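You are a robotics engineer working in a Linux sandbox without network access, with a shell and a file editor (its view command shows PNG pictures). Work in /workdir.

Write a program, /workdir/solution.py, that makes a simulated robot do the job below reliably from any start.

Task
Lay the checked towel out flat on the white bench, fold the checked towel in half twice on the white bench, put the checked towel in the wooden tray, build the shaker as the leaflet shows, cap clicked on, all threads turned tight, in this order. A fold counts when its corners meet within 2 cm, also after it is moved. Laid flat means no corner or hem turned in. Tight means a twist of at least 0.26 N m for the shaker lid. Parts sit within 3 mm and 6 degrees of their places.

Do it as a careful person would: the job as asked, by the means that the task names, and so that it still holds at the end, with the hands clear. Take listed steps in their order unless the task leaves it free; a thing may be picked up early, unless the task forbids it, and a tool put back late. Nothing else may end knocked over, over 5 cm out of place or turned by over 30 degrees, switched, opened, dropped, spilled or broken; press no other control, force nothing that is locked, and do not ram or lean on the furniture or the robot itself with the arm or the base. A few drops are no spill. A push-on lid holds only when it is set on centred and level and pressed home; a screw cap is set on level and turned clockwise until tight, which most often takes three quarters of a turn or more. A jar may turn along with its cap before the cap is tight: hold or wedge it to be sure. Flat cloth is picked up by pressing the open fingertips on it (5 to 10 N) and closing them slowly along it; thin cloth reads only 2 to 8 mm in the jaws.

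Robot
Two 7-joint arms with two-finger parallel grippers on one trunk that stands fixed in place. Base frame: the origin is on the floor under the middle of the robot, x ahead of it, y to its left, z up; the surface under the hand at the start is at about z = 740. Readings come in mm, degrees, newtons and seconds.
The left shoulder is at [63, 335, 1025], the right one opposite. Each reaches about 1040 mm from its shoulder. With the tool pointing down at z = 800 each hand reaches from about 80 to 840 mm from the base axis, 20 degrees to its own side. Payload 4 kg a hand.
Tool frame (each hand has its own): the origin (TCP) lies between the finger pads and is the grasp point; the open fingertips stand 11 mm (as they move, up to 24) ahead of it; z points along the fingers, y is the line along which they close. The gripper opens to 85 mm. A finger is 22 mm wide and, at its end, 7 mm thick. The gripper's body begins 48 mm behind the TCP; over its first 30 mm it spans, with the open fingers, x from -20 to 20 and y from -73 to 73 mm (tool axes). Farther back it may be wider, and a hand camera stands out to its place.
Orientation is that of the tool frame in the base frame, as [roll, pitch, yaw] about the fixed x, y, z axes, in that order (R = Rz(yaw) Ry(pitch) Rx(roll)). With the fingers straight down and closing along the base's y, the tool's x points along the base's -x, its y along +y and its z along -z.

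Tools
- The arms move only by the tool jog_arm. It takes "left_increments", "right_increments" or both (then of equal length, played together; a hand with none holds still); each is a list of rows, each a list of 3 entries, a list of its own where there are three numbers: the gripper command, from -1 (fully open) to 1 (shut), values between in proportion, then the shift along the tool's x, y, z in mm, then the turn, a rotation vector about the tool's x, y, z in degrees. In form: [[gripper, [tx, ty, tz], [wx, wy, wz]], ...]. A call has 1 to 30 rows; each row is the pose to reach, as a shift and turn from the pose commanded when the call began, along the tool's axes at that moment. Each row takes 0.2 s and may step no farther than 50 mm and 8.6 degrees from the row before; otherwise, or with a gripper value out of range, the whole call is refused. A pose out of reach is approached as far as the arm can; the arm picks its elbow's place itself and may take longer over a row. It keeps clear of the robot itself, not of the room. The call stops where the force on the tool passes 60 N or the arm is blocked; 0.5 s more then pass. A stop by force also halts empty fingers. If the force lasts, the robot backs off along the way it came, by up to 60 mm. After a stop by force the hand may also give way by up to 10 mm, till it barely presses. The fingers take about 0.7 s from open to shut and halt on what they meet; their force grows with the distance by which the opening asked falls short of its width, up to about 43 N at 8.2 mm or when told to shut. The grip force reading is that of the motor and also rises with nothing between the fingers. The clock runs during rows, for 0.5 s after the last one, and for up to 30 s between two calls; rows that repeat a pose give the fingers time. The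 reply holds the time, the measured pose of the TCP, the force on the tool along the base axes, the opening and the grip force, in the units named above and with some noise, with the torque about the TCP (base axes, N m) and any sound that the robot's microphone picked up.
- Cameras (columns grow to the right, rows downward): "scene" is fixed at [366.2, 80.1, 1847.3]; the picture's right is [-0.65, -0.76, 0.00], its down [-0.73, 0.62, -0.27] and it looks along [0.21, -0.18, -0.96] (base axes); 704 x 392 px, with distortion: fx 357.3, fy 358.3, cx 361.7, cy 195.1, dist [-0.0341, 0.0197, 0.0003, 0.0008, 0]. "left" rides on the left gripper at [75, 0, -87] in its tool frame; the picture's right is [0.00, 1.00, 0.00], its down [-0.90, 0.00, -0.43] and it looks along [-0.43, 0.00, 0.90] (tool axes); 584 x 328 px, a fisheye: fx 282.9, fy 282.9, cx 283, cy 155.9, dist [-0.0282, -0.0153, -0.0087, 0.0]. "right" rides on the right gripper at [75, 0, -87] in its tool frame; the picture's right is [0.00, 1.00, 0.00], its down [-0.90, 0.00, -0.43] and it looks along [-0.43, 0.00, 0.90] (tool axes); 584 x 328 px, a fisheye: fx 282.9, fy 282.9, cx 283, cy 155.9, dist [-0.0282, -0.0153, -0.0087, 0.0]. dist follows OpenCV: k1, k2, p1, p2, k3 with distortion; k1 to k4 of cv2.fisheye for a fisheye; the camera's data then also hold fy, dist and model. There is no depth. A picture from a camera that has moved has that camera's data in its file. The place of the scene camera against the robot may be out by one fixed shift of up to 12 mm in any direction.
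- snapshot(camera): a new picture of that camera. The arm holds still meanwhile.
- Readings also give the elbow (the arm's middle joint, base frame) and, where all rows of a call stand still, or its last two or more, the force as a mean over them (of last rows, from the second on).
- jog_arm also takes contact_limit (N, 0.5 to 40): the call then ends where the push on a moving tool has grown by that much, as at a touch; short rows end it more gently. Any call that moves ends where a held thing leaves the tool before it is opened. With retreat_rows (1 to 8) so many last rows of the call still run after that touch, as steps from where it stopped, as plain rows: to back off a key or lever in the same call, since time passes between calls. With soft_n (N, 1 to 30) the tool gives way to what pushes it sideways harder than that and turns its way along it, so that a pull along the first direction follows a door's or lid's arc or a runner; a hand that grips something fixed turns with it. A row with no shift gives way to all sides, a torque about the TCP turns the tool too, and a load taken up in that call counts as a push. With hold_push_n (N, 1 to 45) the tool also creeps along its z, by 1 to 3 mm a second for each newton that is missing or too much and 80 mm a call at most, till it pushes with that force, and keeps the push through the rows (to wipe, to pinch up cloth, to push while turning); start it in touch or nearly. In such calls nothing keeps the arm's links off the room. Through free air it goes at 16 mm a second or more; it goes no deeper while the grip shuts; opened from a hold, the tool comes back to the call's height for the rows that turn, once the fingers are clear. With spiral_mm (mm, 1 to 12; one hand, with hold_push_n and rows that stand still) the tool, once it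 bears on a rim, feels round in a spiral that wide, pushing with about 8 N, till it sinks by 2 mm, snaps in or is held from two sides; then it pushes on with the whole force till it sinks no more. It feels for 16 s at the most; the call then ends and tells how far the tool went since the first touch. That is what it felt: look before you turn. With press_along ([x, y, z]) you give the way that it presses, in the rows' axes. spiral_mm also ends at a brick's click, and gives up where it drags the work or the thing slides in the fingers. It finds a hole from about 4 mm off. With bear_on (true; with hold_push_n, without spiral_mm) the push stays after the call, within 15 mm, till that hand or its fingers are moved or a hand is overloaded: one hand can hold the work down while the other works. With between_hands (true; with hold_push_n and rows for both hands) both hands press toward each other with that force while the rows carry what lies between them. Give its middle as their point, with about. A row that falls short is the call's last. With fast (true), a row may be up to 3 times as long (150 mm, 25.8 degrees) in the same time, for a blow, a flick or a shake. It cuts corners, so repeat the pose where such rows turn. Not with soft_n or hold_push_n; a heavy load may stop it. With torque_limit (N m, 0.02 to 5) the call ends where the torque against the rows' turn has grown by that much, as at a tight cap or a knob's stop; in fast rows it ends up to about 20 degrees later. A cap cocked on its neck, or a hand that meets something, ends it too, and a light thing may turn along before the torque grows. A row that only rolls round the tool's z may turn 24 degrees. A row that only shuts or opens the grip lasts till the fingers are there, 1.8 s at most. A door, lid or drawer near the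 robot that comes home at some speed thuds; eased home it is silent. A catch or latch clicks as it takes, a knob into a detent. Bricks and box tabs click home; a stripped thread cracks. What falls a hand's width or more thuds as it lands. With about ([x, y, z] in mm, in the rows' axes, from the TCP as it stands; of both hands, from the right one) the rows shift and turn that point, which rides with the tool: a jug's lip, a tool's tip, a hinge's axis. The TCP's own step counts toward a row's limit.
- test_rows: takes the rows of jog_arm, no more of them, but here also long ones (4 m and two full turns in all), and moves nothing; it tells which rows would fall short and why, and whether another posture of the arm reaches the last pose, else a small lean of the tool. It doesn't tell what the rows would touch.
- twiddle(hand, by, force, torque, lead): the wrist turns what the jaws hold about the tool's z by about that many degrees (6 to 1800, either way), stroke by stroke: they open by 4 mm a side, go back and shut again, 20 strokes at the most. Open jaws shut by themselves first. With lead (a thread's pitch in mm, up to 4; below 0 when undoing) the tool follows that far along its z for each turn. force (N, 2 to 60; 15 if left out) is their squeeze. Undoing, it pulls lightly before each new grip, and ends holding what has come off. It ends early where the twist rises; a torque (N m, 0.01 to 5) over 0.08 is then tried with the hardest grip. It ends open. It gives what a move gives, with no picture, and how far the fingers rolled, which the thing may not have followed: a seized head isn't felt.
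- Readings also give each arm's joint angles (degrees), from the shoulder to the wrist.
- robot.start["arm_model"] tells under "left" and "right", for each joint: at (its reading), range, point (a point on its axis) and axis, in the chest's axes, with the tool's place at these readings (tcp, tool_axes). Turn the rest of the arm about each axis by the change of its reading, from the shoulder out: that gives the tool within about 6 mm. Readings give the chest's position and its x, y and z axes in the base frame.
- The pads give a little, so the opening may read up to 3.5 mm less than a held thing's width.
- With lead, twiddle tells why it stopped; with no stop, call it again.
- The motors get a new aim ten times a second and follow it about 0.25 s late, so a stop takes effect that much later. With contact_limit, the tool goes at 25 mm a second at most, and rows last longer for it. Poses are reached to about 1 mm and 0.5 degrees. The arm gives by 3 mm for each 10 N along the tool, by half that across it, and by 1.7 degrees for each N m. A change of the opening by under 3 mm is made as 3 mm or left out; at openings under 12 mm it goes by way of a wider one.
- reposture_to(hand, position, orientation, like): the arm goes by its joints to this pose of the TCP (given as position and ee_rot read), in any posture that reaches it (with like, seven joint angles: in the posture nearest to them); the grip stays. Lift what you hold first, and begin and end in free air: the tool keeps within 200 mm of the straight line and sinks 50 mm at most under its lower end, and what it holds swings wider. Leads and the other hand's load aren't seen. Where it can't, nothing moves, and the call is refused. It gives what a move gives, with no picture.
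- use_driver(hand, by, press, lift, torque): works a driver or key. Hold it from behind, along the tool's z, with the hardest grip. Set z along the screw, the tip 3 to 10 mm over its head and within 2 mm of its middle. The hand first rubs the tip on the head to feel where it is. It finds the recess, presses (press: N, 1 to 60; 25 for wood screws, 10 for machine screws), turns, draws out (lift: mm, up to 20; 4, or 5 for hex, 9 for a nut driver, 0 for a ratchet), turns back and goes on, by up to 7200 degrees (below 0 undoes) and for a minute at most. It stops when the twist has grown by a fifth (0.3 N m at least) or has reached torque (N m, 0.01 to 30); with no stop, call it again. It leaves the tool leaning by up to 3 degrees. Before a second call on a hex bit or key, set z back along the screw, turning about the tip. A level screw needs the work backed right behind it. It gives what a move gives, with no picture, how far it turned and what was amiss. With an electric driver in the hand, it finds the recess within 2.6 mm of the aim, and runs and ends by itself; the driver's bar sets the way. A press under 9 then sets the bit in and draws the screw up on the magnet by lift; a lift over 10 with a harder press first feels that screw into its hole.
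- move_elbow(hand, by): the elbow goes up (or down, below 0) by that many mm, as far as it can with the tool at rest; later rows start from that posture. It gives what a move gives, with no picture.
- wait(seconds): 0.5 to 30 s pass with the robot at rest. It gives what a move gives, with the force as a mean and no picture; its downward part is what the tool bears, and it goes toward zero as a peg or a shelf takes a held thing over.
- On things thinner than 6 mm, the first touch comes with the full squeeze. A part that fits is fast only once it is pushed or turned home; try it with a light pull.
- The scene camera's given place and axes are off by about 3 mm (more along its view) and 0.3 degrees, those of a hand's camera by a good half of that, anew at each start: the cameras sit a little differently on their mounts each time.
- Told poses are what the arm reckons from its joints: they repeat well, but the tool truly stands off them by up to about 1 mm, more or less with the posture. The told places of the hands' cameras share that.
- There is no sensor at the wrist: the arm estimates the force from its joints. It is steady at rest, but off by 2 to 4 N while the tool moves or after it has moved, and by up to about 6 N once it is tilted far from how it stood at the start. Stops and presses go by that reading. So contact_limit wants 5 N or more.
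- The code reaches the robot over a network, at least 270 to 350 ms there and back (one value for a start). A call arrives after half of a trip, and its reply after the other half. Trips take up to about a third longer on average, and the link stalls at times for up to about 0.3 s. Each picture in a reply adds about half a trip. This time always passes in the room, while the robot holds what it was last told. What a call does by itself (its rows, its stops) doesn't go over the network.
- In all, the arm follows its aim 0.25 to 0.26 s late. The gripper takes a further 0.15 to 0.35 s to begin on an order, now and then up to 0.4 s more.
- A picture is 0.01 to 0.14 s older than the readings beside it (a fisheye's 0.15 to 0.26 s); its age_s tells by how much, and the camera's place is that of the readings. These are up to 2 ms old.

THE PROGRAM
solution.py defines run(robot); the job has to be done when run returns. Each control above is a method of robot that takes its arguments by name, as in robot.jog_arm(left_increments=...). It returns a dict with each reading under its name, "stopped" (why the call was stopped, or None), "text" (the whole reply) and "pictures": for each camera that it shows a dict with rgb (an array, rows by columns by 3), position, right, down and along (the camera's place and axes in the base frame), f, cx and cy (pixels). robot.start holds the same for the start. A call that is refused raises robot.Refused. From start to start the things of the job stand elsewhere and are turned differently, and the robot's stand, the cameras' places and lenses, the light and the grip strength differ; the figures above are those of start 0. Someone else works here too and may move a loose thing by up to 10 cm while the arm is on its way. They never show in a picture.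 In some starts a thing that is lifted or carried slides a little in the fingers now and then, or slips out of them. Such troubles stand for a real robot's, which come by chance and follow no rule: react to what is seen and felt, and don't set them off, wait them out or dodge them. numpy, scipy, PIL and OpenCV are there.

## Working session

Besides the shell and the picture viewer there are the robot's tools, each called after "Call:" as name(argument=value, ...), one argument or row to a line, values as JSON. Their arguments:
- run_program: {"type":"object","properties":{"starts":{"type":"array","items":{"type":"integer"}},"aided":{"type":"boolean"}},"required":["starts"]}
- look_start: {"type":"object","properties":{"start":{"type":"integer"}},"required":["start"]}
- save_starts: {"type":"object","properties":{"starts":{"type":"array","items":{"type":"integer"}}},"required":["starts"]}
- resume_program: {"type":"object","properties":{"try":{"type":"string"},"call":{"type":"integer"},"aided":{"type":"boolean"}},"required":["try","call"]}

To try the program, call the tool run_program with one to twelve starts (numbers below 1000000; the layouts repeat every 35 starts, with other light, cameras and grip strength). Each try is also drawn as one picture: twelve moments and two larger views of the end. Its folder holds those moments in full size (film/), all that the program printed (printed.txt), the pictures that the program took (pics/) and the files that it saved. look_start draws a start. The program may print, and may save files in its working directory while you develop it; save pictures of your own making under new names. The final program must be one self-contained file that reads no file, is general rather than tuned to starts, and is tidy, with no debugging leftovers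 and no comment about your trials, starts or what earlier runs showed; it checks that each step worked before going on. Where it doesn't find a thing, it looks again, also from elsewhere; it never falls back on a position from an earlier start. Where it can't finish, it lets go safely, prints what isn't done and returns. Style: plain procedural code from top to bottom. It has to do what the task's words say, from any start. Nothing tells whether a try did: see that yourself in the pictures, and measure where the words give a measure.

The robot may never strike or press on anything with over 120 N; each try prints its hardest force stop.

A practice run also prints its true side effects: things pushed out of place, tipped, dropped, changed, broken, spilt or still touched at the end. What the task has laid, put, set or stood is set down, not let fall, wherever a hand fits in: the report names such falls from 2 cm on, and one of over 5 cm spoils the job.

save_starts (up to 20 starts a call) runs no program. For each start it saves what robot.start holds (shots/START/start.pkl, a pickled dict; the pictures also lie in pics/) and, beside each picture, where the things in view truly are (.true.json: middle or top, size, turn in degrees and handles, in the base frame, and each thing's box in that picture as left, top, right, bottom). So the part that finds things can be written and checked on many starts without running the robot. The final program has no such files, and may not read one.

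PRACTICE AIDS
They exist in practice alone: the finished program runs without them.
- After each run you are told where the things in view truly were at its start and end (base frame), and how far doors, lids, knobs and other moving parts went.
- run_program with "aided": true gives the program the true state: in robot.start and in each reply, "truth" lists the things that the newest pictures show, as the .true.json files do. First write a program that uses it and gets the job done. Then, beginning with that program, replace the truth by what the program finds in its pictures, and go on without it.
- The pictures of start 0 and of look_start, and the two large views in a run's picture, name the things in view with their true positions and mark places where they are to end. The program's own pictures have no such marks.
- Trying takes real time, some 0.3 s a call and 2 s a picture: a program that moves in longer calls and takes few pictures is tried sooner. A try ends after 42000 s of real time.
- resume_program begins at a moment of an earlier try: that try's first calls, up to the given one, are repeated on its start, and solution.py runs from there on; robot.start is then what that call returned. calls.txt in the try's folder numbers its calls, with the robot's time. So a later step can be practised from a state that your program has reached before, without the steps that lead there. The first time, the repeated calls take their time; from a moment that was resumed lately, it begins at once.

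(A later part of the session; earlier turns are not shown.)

```bash
cd /workdir; ls runs/043_start1084 runs/043_start1084/pics | head -30; grep -n "close ring\|touch ring\|got ring\|AT ring" runs/043_start1084/log.txt | head -40; cat /tmp/g1.py; cat ld.py; cat ov2.py
```

```text
runs/043_start1084:
calls.txt
film
film.png
log.txt
pics
printed.txt
solution.py

runs/043_start1084/pics:
000_left.json
000_left.png
000_right.json
000_right.png
000_scene.json
000_scene.png
002_left.json
002_left.png
006_left.json
006_left.png
007_right.json
007_right.png
013_right.json
013_right.png
016_right.json
016_right.png
022_left.json
022_left.png
023_right.json
023_right.png
10:   AT ring [533.0, -394.0, 751.0] 16 -104.0 [737.0, 766.0]
22:   AT ring [533.0, -394.0, 751.0] 16 -104.0 [737.0, 766.0]
32:   AT ring [533.0, -394.0, 751.0] 16 -104.0 [737.0, 766.0]
52:   AT ring [533.0, -394.0, 751.0] 16 -104.0 [737.0, 766.0]
64:   AT ring [533.0, -394.0, 751.0] 16 -104.0 [737.0, 766.0]
86:   AT ring [533.0, -394.0, 751.0] 16 -104.0 [737.0, 766.0]
96:   AT ring [533.0, -394.0, 751.0] 16 -104.0 [737.0, 766.0]
127:   AT ring [533.0, -394.0, 751.0] 16 -104.0 [737.0, 766.0]
137:   AT ring [533.0, -394.0, 751.0] 16 -104.0 [737.0, 766.0]
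170:   AT ring [533.0, -394.0, 751.0] 16 -104.0 [737.0, 766.0]
180:   AT ring [533.0, -394.0, 751.0] 16 -104.0 [737.0, 766.0]
214:   AT ring [533.0, -394.0, 751.0] 16 -104.0 [737.0, 766.0]
224:   AT ring [533.0, -394.0, 751.0] 16 -104.0 [737.0, 766.0]
245:   AT ring [533.0, -394.0, 751.0] 16 -104.0 [737.0, 766.0]
256:   AT ring [533.0, -394.0, 751.0] 16 -104.0 [737.0, 766.0]
267:   AT ring [533.0, -394.0, 751.0] 16 -104.0 [737.0, 766.0]
278:   AT ring [533.0, -394.0, 751.0] 16 -104.0 [737.0, 766.0]
290:   AT ring [533.0, -394.0, 751.0] 16 -104.0 [737.0, 766.0]
303:   AT ring [533.0, -394.0, 751.0] 16 -104.0 [737.0, 766.0]
312:   AT ring [533.0, -394.0, 751.0] 16 -104.0 [737.0, 766.0]
331:   AT ring [533.0, -394.0, 751.0] 16 -104.0 [737.0, 766.0]
340:   AT ring [533.0, -394.0, 751.0] 16 -104.0 [737.0, 766.0]
353:   AT ring [533.0, -394.0, 751.0] 16 -104.0 [737.0, 766.0]
362:   AT ring [533.0, -394.0, 751.0] 16 -104.0 [737.0, 766.0]
375:   AT ring [533.0, -394.0, 751.0] 16 -104.0 [737.0, 766.0]
387:   AT ring [533.0, -394.0, 751.0] 16 -104.0 [737.0, 766.0]
399:   AT ring [533.0, -394.0, 751.0] 16 -104.0 [737.0, 766.0]
409:   AT ring [533.0, -394.0, 751.0] 16 -104.0 [737.0, 766.0]
419:   AT ring [533.0, -394.0, 751.0] 16 -104.0 [737.0, 766.0]
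430:   AT ring [533.0, -394.0, 751.0] 16 -104.0 [737.0, 766.0]
442:   AT ring [533.0, -394.0, 751.0] 16 -104.0 [737.0, 766.0]
455:   AT ring [533.0, -394.0, 751.0] 16 -104.0 [737.0, 766.0]
467:   AT ring [533.0, -394.0, 751.0] 16 -104.0 [737.0, 766.0]
480:   AT ring [533.0, -394.0, 751.0] 16 -104.0 [737.0, 766.0]
496:   AT ring [533.0, -394.0, 751.0] 16 -104.0 [737.0, 766.0]
508:   AT ring [533.0, -394.0, 751.0] 16 -104.0 [737.0, 766.0]
521:   AT ring [533.0, -394.0, 751.0] 16 -104.0 [737.0, 766.0]
533:   AT ring [533.0, -394.0, 751.0] 16 -104.0 [737.0, 766.0]
545:   AT ring [533.0, -394.0, 751.0] 16 -104.0 [737.0, 766.0]
559:   AT ring [533.0, -394.0, 751.0] 16 -104.0 [737.0, 766.0]
import sys;sys.path.insert(0,'/workdir')
from ov2 import *
n=int(sys.argv[1]);ims=[]
for spec in sys.argv[2].split(','):
    s,tag,k=spec.split(':')
    r=[r for r in runs(n) if st(r)==int(s)][0]
    d=[d for d in shots(r) if d['tag']==tag][int(k)]
    im=cv2.imread(d['f']);cv2.putText(im,spec,(2,14),0,.5,(255,0,255),1);ims.append(im)
sheet(ims,int(sys.argv[3]))
import sys,os,importlib.util,glob,re,json,warnings,numpy as np,cv2
sys.path.insert(0,'/workdir');warnings.simplefilter('ignore')
from lib0 import loadpic,truth
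from mont import mont
m=type(sys)('m')
exec(''.join(open('/workdir/src/'+f).read() for f in('a_motion.py','b_eyes.py','c_towel.py','d_shaker.py')),m.__dict__)
m.log=lambda *a:None;m.mark=lambda t:None
def shots(run):
    fs=sorted(glob.glob(run+'/pics/*.png'))[3:];out=[]
    for l in open(run+'/log.txt'):
        k=re.match(r'(\d+) snap (\w+) (\S+) (.*)',l)
        if k:
            if len(out)>=len(fs): break
            out.append(dict(f=fs[len(out)],n=int(k[1]),cam=k[2],gap=float(k[3]),tag=k[4].strip(),at={},run=run))
        k=re.match(r'\s+TW .* (\[\[.*\]\]) (\S+) (\S+)',l)
        if k: out[-1].update(T=np.array(json.loads(k[1])),open=float(k[2]),top=float(k[3]))
        k=re.match(r'\s+AT (\w+) (\[.*?\]) (\S+) (\S+) (\[.*?\])',l)
        if k: out[-1]['at'][k[1]]=(np.array(json.loads(k[2])),float(k[3]),float(k[4]),json.loads(k[5]))
        k=re.match(r'\s+TR (\[.*?\]) (\S+)',l)
        if k: out[-1]['tray']=(np.array(json.loads(k[1])),float(k[2]))
    return out
def pic(d): return m.prepared(loadpic(d['f']),d['gap'])
def tagged(run,tag): return [d for d in shots(run) if d['tag']==tag]
from ld import *
def ortho(ds,c,half=260,z=743,step=1.5,marks=(),label=''):
    pts=m.grid(c,half,z,step);ims=[];ws=[]
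    for d in ds:
        p=pic(d);im=m.sample(p,pts);dist=np.linalg.norm(pts[...,:2]-p['position'][:2],axis=-1)
        ims.append(np.nan_to_num(im));ws.append(np.isfinite(im).all(-1)/(1+(dist/100)**8))
    ws=np.array(ws)+1e-12;im=(np.array(ims)*ws[...,None]).sum(0)/ws.sum(0)[...,None]
    im=np.ascontiguousarray(np.uint8(np.clip(im*220,0,255))[::-1,::-1,::-1]);n=im.shape[0]
    px=lambda q:(int(round(n-1-(q[1]-c[1]+half)/step)),int(round(n-1-(q[0]-c[0]+half)/step)))
    d=ds[-1]
    if 'T' in d:
        for q,t in zip(d['T'],'ABCD'): cv2.circle(im,px(q),3,(0,0,255),-1);cv2.putText(im,t,px(q),0,0.45,(0,0,255),1)
    for q,col in marks: cv2.drawMarker(im,px(q),col,cv2.MARKER_CROSS,8,1)
    cv2.putText(im,label,(2,12),0,0.45,(255,0,255),1)
    return im
def sheet(ims,cols,out='/tmp/v.png'):
    h=max(i.shape[0] for i in ims);w=max(i.shape[1] for i in ims)
    ims=[np.pad(i,((0,h-i.shape[0]),(0,w-i.shape[1]),(0,0))) for i in ims]
    while len(ims)%cols: ims.append(np.zeros_like(ims[0]))
    cv2.imwrite(out,np.vstack([np.hstack(ims[i:i+cols]) for i in range(0,len(ims),cols)]))
def runs(n): return sorted(glob.glob(f'/workdir/runs/{n:03d}_start*'),key=lambda r:int(r.split('start')[-1]))
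def st(r): return int(r.split('start')[-1])
def bench(r): return np.array(truth(st(r)%35)['white bench']['top'][:2])
def pairs(r,tags):
    S=shots(r);return [(a,b) for a,b in zip(S,S[1:]) if a['tag']==b['tag'] and a['tag'] in tags and a['cam']=='left' and b['cam']=='right' and b['n']==a['n']+1]
def oldpair(r,tag):
    import ds
    I=ds.items(r);k=[i for i,d in enumerate(I) if d['tag']==tag]
    return (I[k[0]-1],I[k[0]]) if k else None
```

```bash
cd /workdir; grep -h "touch ring" runs/0[34]*/log.txt | awk '{print $4,$5,int($6)}' | sort | uniq -c
```

```text
      3 -10 True 748
      1 -20 True 748
      2 -30 True 748
      1 -40 True 748
      2 -60 True 748
      1 -90 True 796
      4 -90 True 797
      8 0 True 740
      1 0 True 741
      7 0 True 747
     28 0 True 748
      1 0 True 749
      1 20 True 748
      1 30 True 747
      1 60 True 747
      4 60 True 748
```

```bash
cd /workdir; grep -n "close ring\|touch \|got " runs/043_start1084/log.txt | head -40; python3 /tmp/g1.py 43 "1084:close ring:0,1084:close ring:1,1052:close cap:0,1081:close cap:0,1084:survey:0,1084:close lid:0" 2 || python3 /tmp/g1.py 43 "1084:close ring:0,1084:close ring:1,1052:close cap:0,1081:close cap:0,1084:survey:0,1084:close ball:0" 2; head -c 1500 runs/043_start1084/calls.txt
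```

```text
630:    >> touch ball 0 True 748.2
633:    >> got ball 37.5
654:    >> touch strainer 0 True 750.4
657:    >> got strainer 9.2
687:181 snap right 85.2 close ring
688:   TW close ring 181 [[557, 216, 753], [544, 224, 747], [546, 220, 748], [559, 209, 751]] 0.28 769.0
697:    >> close ring [ 519.2 -389.1] 2.9
700:    >> touch ring 0 True 748.2
703:    >> got ring 5.2
707:189 snap right 85.2 close ring
708:   TW close ring 189 [[557, 216, 753], [544, 224, 747], [546, 220, 748], [559, 209, 751]] 0.28 769.0
717:    >> close ring [ 520.1 -415.1] 3.0
720:    >> touch ring -10 True 748.3
723:    >> got ring 5.5
728:197 snap right 85.2 close ring
729:    >> close ring [ 481.7 -467.1] 0.1
1 3.4 s reposture_to
2 3.6 s snapshot
3 7.8 s reposture_to
4 10.0 s jog_arm
5 10.3 s snapshot
6 10.8 s snapshot
7 16.1 s jog_arm
8 22.4 s reposture_to
9 23.4 s jog_arm
10 23.8 s snapshot
11 26.2 s reposture_to
12 27.2 s jog_arm
13 27.6 s snapshot
14 32.4 s jog_arm
15 38.5 s reposture_to
16 40.0 s jog_arm
17 40.3 s snapshot
18 40.8 s snapshot
19 43.3 s jog_arm
20 45.1 s jog_arm
21 49.8 s jog_arm
22 56.6 s jog_arm
23 58.5 s jog_arm
24 62.4 s jog_arm
25 65.4 s jog_arm
26 69.7 s jog_arm
27 72.8 s jog_arm
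28 74.5 s jog_arm
29 74.8 s snapshot
30 75.4 s snapshot
31 77.5 s jog_arm
32 79.3 s jog_arm
33 83.7 s jog_arm
34 86.6 s jog_arm
35 92.4 s jog_arm
36 95.1 s jog_arm
37 100.9 s jog_arm
38 102.9 s jog_arm
39 105.6 s jog_arm
40 109.2 s jog_arm
41 109.5 s snapshot
42 110.0 s snapshot
43 113.3 s jog_arm
44 115.1 s jog_arm
45 118.4 s jog_arm
46 125.2 s jog_arm
47 127.8 s jog_arm
48 131.3 s jog_arm
49 134.5 s jog_arm
50 136.7 s jog_arm
51 141.8 s jog_arm
52 145.0 s jog_arm
53 146.8 s jog_arm
54 147.1 s snapshot
55 147.6 s snapshot
56 152.2 s reposture_to
57 159.8 s reposture_to
58 162.3 s jog_arm
59 163.9 s jog_arm
60 165.3 s jog_arm
61 166.3 s jog_arm
62 169.3 s jog_arm
63 171.6 s jog_arm
64 171.9 s snapshot
65 176.1 s jog_arm
66 178.1 s jog_arm
67 178.4 s snapshot
68 180.0 s jog_arm
69 182.1 s jog_arm
70 183.8 s jog_arm
71 184.1 s snapshot
72 185.6 s jog_arm
73 188.0 s jog_arm
74 188.3 s snapshot
75 191.9 s jog_arm
76 198.5 s jog_arm
77 200.3 s jog_arm
78 202.2 s jog_arm
79 202.6 s snaTraceback (most recent call last):
  File "/tmp/g1.py", line 7, in <module>
    d=[d for d in shots(r) if d['tag']==tag][int(k)]
      ~~~~~~~~~~~~~~~~~~~~~~~~~~~~~~~~~~~~~~^^^^^^^^
IndexError: list index out of range
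```

View /tmp/v.png

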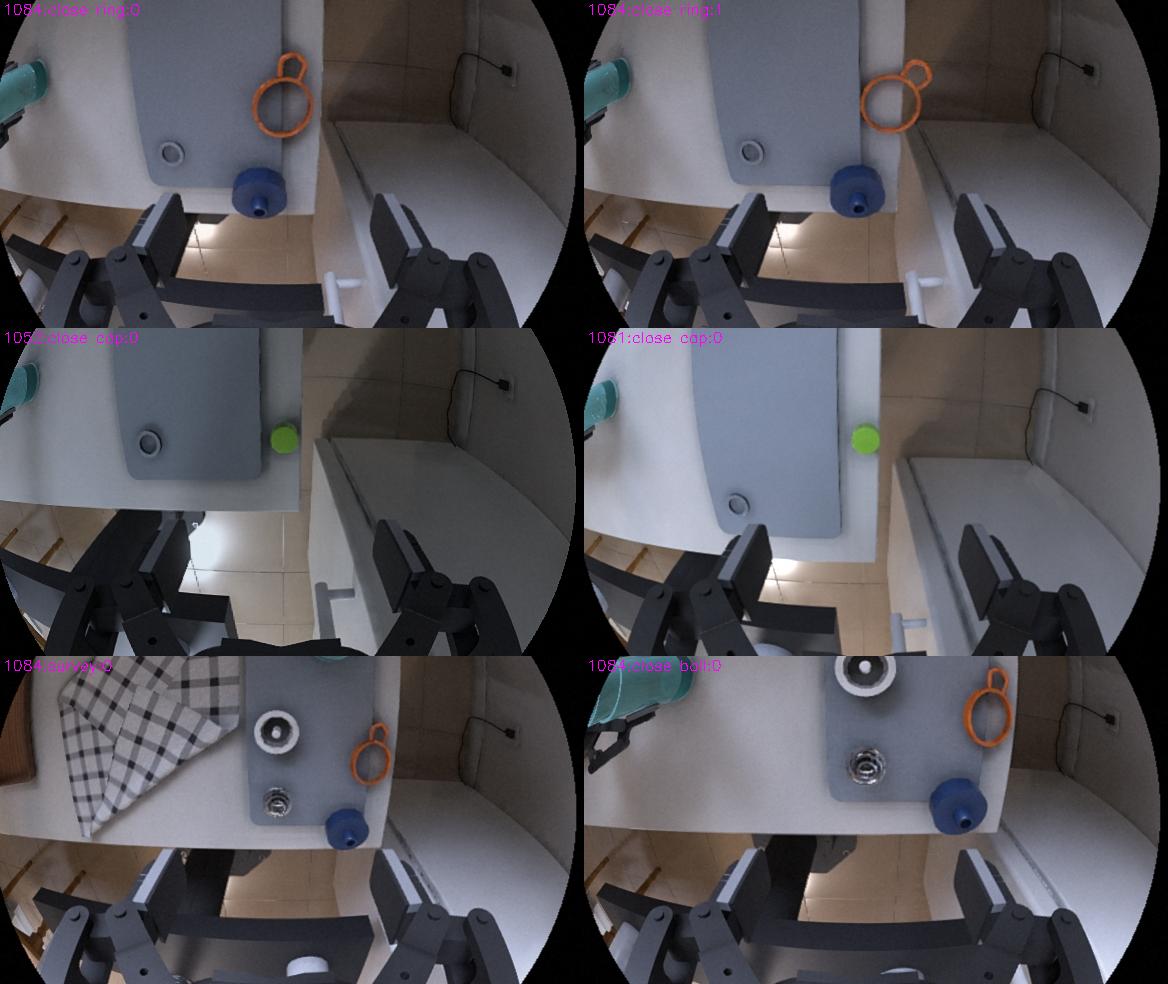

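```bash
cd /workdir; for r in runs/04[03]_start* runs/039_start*; do grep -B1 ">> seat" $r/log.txt | grep -v "^--" | awk '/>> seat/{print $3, (prev ~ /changed by/ ? "touch":"NONE"), $4} {prev=$0}' ; done | awk '{k=$1" "$2; n[k]++; v[k]=v[k]" "$3} END{for(k in n) print k, n[k], substr(v[k],1,260)}' | sort; cat /tmp/s1.py; cat /tmp/m1.py
```

```text
cap NONE 2  896.1 891.3
cap touch 30  897.6 897.9 897.6 898.0 898.2 897.5 897.9 897.7 911.3 899.1 897.6 898.1 898.4 898.8 898.0 898.1 912.8 899.1 897.7 897.8 897.5 897.9 897.8 897.9 897.6 897.8 897.6 897.2 897.9 897.9
lid NONE 2  879.9 877.0
lid touch 32  882.2 882.3 883.2 883.1 883.0 882.7 882.6 882.3 883.5 884.9 886.7 880.7 883.3 882.8 883.4 883.0 882.5 883.2 882.5 882.6 881.7 882.5 882.9 882.1 882.7 882.7 882.4 882.8 881.6 881.8 882.4 882.7
ring touch 33  863.9 864.5 864.6 864.8 864.2 863.9 864.5 864.4 869.6 865.1 864.7 864.5 864.8 864.7 864.9 886.0 865.4 864.4 864.3 864.6 865.0 863.9 864.6 864.6 864.2 864.6 863.9 867.5 864.0 863.7 863.7 864.7 864.5
strainer touch 33  870.0 870.2 870.5 870.3 870.1 870.1 870.6 869.9 870.1 871.4 870.3 870.5 870.5 870.0 870.4 871.4 870.3 870.6 870.9 870.8 869.9 870.8 869.9 870.4 870.5 870.4 869.9 870.5 870.0 869.8 869.4 870.3 870.7
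import sys,re,glob,ast,numpy as np,itertools
N=sys.argv[1]
tags=sys.argv[2].split(',') if len(sys.argv)>2 else ['f1','c shut','f2 top','f2 laid','f2 open','packet','t pushed','t pinched','t hang','t laid','end']
for d in sorted(glob.glob(f'/workdir/runs/{N}_*')):
    L=open(d+'/log.txt').read().split('\n')
    e=[l for l in L if '>> scene' in l][0]
    print('==',d[-4:],e[12:45],' '.join(l.strip()[3:].split(' [')[0] for l in L if re.search('>> (overhang|short|skew|scoop)',l)))
    last={}
    for l in L:
        m=re.match(r'\s+TW (.*?) (\d+) (\[\[.*\]\])',l)
        if m and m[1] in tags and (m[1] not in last or m[1] in('t pushed','f2 top')): last[m[1]]=np.array(ast.literal_eval(m[3]))
    for t in tags:
        if t in last:
            c=last[t]; mx=max(np.linalg.norm(a-b) for a,b in itertools.combinations(c,2))
            print(f'   {t:10s}',f'max {mx:4.0f}','B',c[1].tolist(),' rel C',(c[2]-c[1]).tolist(),'D',(c[3]-c[1]).tolist(),'A',(c[0]-c[1]).tolist())
import sys;sys.path.insert(0,'/workdir')
from ov2 import *
for n in (41,40):
  for r in runs(n):
    S=shots(r);L=open(r+'/log.txt').read()
    cs=re.findall(r'>> corners \[\s*(\S+)\s+(\S+)\] \[\s*(\S+)\s+(\S+)\]',L)
    if len(cs)<4: continue
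    edge=float(re.search(r'>> scene \[.*?\] (\S+)',L)[1])
    P=[d for d in S if d['tag']=='f2 pull']
    if len(P)<4: continue
    for k in (0,1):
        c=np.array(cs[2+k],float);near,far=c[:2],c[2:];along=m.unit(far-near)
        pics=[pic(d) for d in P[2*k:2*k+2]]
        dots=np.array([p for q in pics for p in m.dark_checks(q,744)]).reshape(-1,2)-near
        ahead,off=dots@along,dots@m.left_of(along)-32
        ok=(abs(off)<30)&(ahead>5)&(ahead<240)&(dots[:,0]+near[0]>edge+10)
        T=P[2*k].get('T')
        print(n,st(r),k,'true',None if T is None else (T[1:3,1]-near[1]).round(),[(int(a),int(o)) for a,o in sorted(zip(ahead[ok],off[ok]))])
```

```bash
cd /workdir; for r in runs/043_start*; do echo "== $r"; awk '/f2 top/{on=1} /t pushed/{on=0} on' $r/log.txt | grep -E ">> (corners|outer|base)|TW f2" | awk '/TW/{if($0!=p){ k=$3; if (k!=last || k=="low" || k=="pull") print "   ",$3,$5,$6,$7,$8,$9,$10,$11,$12,$13,$14,$15,$16}; last=k; next} {print}' | uniq | cut -c1-130; done | head -150
```

```text
== runs/043_start1052
    top [[396, -62, 908], [405, -228, 741], [403, -229, 743], [398, -63, 908]]
    >> base [ 423.05022509 -192.82589149] [ 628.69556027 -194.97143337]
    >> corners [ 398. -225.] [ 631. -227.]
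    pull [[405, -149, 836], [404, -222, 741], [402, -223, 743], [407, -150, 836]]
    >> outer [[45.0, 1.0], [192.0, -7.0]]
    >> corners [ 398. -221.] [ 631. -235.]
    pull [[403, -176, 810], [404, -222, 741], [402, -223, 743], [405, -177, 809]]
    pull [[403, -176, 810], [404, -222, 741], [402, -223, 743], [405, -177, 810]]
    >> outer [[44.0, 0.0], [210.0, -0.0]]
    >> corners [ 398. -221.] [ 631. -235.]
    low [[402, -189, 796], [404, -222, 741], [402, -223, 743], [404, -190, 795]]
    >> corners [ 398. -220.] [ 631. -235.]
    low [[403, -195, 788], [404, -220, 741], [402, -221, 743], [404, -195, 788]]
    >> corners [ 398. -218.] [ 631. -235.]
    laid [[403, -194, 787], [404, -220, 741], [402, -221, 743], [404, -195, 787]]
    far 85 [[400, -195, 786], [404, -220, 741], [402, -221, 743], [402, -196,
    open [[394, -210, 751], [404, -220, 741], [402, -221, 743], [394, -216, 744]]
== runs/043_start1054
    top [[348, 41, 909], [354, -125, 741], [354, -125, 743], [351, 40, 910]]
    >> base [374.85830304 -90.51601439] [576.83023337 -92.81498947]
    >> corners [ 349. -122.] [ 579. -125.]
    pull [[362, -49, 838], [353, -114, 741], [354, -114, 743], [365, -49, 838]]
    pull [[362, -48, 839], [353, -114, 741], [354, -114, 743], [365, -49, 838]]
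    >> outer [[47.0, 5.0], [190.0, -11.0]]
    >> corners [ 349. -111.] [ 579. -140.]
    pull [[362, -69, 810], [353, -114, 741], [354, -114, 743], [365, -70, 809]]
    >> outer [[45.0, -1.0], [208.0, -0.0]]
    >> corners [ 349. -112.] [ 579. -140.]
    low [[362, -88, 794], [353, -114, 741], [354, -114, 743], [365, -88, 793]]
    >> corners [ 349. -112.] [ 579. -140.]
    low [[362, -93, 786], [351, -108, 741], [352, -108, 743], [365, -93, 785]]
    >> corners [ 349. -107.] [ 579. -140.]
    laid [[362, -90, 785], [351, -105, 741], [352, -105, 743], [365, -90, 784]]
    far 99 [[361, -90, 785], [351, -105, 741], [352, -105, 743], [365, -90,
    open [[351, -100, 746], [351, -105, 741], [352, -105, 743], [356, -110, 744]]
== runs/043_start1055
    top [[403, -12, 910], [381, -171, 741], [384, -172, 742], [399, -13, 910]]
    >> base [ 406.7477585  -147.15040157] [ 604.27547415 -160.81392718]
    >> corners [ 380. -177.] [ 605. -193.]
    pull [[396, -103, 839], [381, -171, 741], [384, -172, 742], [392, -103, 838]]
    pull [[397, -103, 839], [381, -171, 741], [384, -172, 742], [392, -103, 838]]
    >> outer [[44.0, -2.0], [204.0, -1.0]]
    >> corners [ 380. -179.] [ 605. -194.]
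    pull [[397, -138, 811], [381, -171, 741], [384, -172, 742], [393, -138, 809]]
    pull [[397, -138, 811], [381, -171, 741], [384, -172, 742], [393, -138, 810]]
    >> outer [[44.0, -0.0], [204.0, -0.0]]
    >> corners [ 380. -179.] [ 605. -194.]
    low [[397, -154, 795], [381, -170, 741], [383, -172, 742], [392, -154, 794]]
    >> corners [ 380. -179.] [ 605. -194.]
    low [[396, -161, 789], [381, -170, 741], [383, -172, 742], [392, -161, 788]]
    >> corners [ 380. -177.] [ 605. -194.]
    laid [[396, -160, 787], [381, -168, 741], [383, -170, 742], [392, -160, 785]]
    far 108 [[396, -160, 787], [381, -168, 741], [383, -170, 742], [392, -160,
    open [[387, -175, 745], [380, -166, 741], [382, -168, 742], [385, -179, 742]]
== runs/043_start1056
    top [[348, 43, 911], [331, -117, 741], [331, -122, 742], [345, 42, 909]]
    >> base [358.89067956 -90.91359703] [ 555.61407642 -106.92742406]
    >> corners [ 331. -121.] [ 556. -139.]
    pull [[345, -47, 839], [331, -116, 741], [331, -121, 742], [342, -46, 836]]
    pull [[345, -47, 839], [331, -116, 741], [331, -121, 742], [342, -46, 837]]
    >> outer [[45.0, 1.0], [183.0, -3.0]]
    >> corners [ 331. -119.] [ 556. -143.]
    pull [[345, -79, 812], [331, -116, 741], [331, -121, 742], [342, -79, 809]]
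    >> outer [[45.0, 0.0], [203.0, -1.0]]
    >> corners [ 331. -118.] [ 556. -144.]
    low [[345, -95, 796], [331, -112, 741], [331, -116, 742], [343, -94, 793]]
    >> corners [ 331. -115.] [ 556. -144.]
    low [[345, -98, 789], [330, -109, 741], [330, -114, 742], [342, -97, 786]]
    >> corners [ 331. -108.] [ 556. -144.]
    laid [[345, -93, 787], [329, -103, 741], [329, -107, 742], [342, -92, 784]]
    far 110 [[345, -93, 787], [329, -103, 741], [329, -107, 742], [342, -92,
    open [[333, -109, 745], [329, -100, 741], [328, -105, 743], [331, -110, 743]]
== runs/043_start1058
    top [[397, 39, 905], [397, -118, 741], [398, -124, 742], [396, 38, 902]]
    >> base [420.08788967 -89.38118342] [618.36592992 -99.30070726]
    >> corners [ 394. -120.] [ 620. -131.]
    pull [[403, -43, 834], [397, -111, 741], [397, -117, 742], [403, -42, 831]]
    >> outer [[46.0, 4.0], [186.0, -9.0]]
    >> corners [ 394. -112.] [ 620. -144.]
    pull [[403, -68, 807], [397, -111, 741], [397, -117, 742], [402, -66, 804]]
    pull [[403, -68, 808], [397, -111, 741], [397, -117, 742], [402, -66, 804]]
    >> outer [[44.0, 0.0], [204.0, 0.0]]
    >> corners [ 394. -112.] [ 620. -143.]
    low [[404, -84, 790], [397, -111, 741], [397, -116, 742], [403, -83, 786]]
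    >> corners [ 394. -108.] [ 620. -143.]
    low [[404, -87, 783], [396, -110, 741], [397, -116, 742], [403, -85, 779]]
    >> corners [ 394. -102.] [ 620. -143.]
    laid [[403, -82, 782], [396, -110, 741], [397, -116, 742], [403, -80, 778]]
    far 100 [[400, -82, 780], [396, -110, 741], [397, -116, 742], [399, -80,
    open [[388, -85, 750], [396, -110, 741], [397, -116, 742], [389, -91, 746]]
== runs/043_start1062
    top [[352, 43, 909], [339, -122, 741], [337, -125, 743], [348, 42, 909]]
    >> base [358.94201723 -90.62038777] [ 561.85768526 -105.45969447]
    >> corners [ 332. -121.] [ 563. -138.]
    pull [[347, -46, 838], [339, -122, 741], [337, -125, 743], [343, -46, 837]]
    pull [[346, -46, 838], [339, -122, 741], [337, -125, 743], [343, -46, 837]]
    >> outer [[45.0, -1.0], [188.0, -2.0]]
    >> corners [ 332. -121.] [ 563. -140.]
    pull [[346, -78, 810], [339, -122, 741], [337, -125, 743], [342, -78, 809]]
    >> outer [[45.0, -0.0], [208.0, -1.0]]
    >> corners [ 332. -121.] [ 563. -140.]
    low [[346, -95, 795], [339, -122, 741], [337, -125, 743], [342, -95, 793]]
    >> corners [ 332. -121.] [ 563. -140.]
    low [[347, -102, 786], [337, -119, 741], [336, -122, 743], [343, -102, 785]]
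    >> corners [ 332. -115.] [ 563. -140.]
    laid [[346, -99, 786], [337, -117, 741], [336, -120, 743], [343, -99, 784]]
    far 101 [[346, -98, 785], [337, -117, 741], [336, -120, 743], [342, -99,
    open [[338, -111, 752], [337, -117, 741], [336, -119, 743], [334, -119, 744]]
== runs/043_start1074
    top [[298, -6, 906], [290, -167, 741], [290, -172, 742], [299, -7, 904]]
    >> base [ 311.42937866 -139.56836633] [ 515.11137277 -152.16731887]
    >> corners [ 285. -170.] [ 516. -184.]
    pull [[295, -94, 836], [290, -167, 741], [290, -172, 742], [296, -93, 833]]
    >> outer [[45.0, -1.0], [190.0, -1.0]]
    >> corners [ 285. -171.] [ 516. -185.]
    pull [[295, -128, 808], [290, -167, 741], [290, -172, 742], [296, -127, 805]]
    >> outer [[45.0, -0.0], [209.0, -1.0]]
    >> corners [ 285. -170.] [ 516. -186.]
    low [[295, -143, 792], [290, -167, 741], [290, -172, 742], [296, -142, 789]]
    >> corners [ 285. -171.] [ 516. -186.]
    low [[295, -151, 784], [286, -156, 741], [286, -161, 742], [296, -150, 781]]
    >> corners [ 285. -162.] [ 516. -186.]
    laid [[295, -144, 783], [285, -156, 741], [286, -161, 742], [296, -143, 780]]
    far 109 [[295, -144, 783], [285, -156, 741], [286, -161, 742], [296, -143,
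    open [[288, -155, 751], [285, -156, 741], [286, -161, 742], [289, -164, 744]]
== runs/043_start1076
    top [[400, -14, 909], [396, -169, 741], [396, -172, 743], [399, -15, 907]]
    >> base [ 416.9173541  -137.23893215] [ 617.2548318  -148.43137913]
    >> corners [ 390. -168.] [ 618. -181.]
    pull [[401, -93, 838], [396, -165, 741], [395, -168, 743], [400, -93, 835]]
    >> outer [[45.0, 1.0], [187.0, -6.0]]
    >> corners [ 390. -165.] [ 618. -189.]
    pull [[401, -123, 810], [396, -165, 741], [395, -168, 743], [400, -122, 807]]
    >> outer [[44.0, 0.0], [206.0, 0.0]]
    >> corners [ 390. -165.] [ 618. -189.]
    low [[402, -139, 794], [396, -165, 741], [395, -168, 743], [401, -138, 791]]
    >> corners [ 390. -164.] [ 618. -189.]
    low [[402, -145, 787], [395, -161, 741], [394, -164, 743], [400, -144, 784]]
    >> corners [ 390. -162.] [ 618. -189.]
    laid [[402, -144, 786], [395, -161, 741], [394, -164, 743], [400, -143, 783]]
    far 115 [[401, -144, 786], [395, -161, 741], [394, -164, 743], [400, -144,
    open [[392, -157, 747], [395, -161, 741], [394, -164, 743], [392, -162, 745]]
== runs/043_start1077
    top [[413, 102, 914], [399, -62, 741], [397, -64, 743], [416, 89, 919]]
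    >> base [422.10379903 -33.27830128] [620.01572424 -42.2585641 ]
    >> corners [396. -64.] [622. -74.]
    pull [[419, 22, 847], [398, -55, 741], [396, -57, 743], [421, 8, 846]]
    >> outer [[46.0, 4.0], [205.0, -7.0]]
    >> corners [396. -58.] [622. -82.]
```

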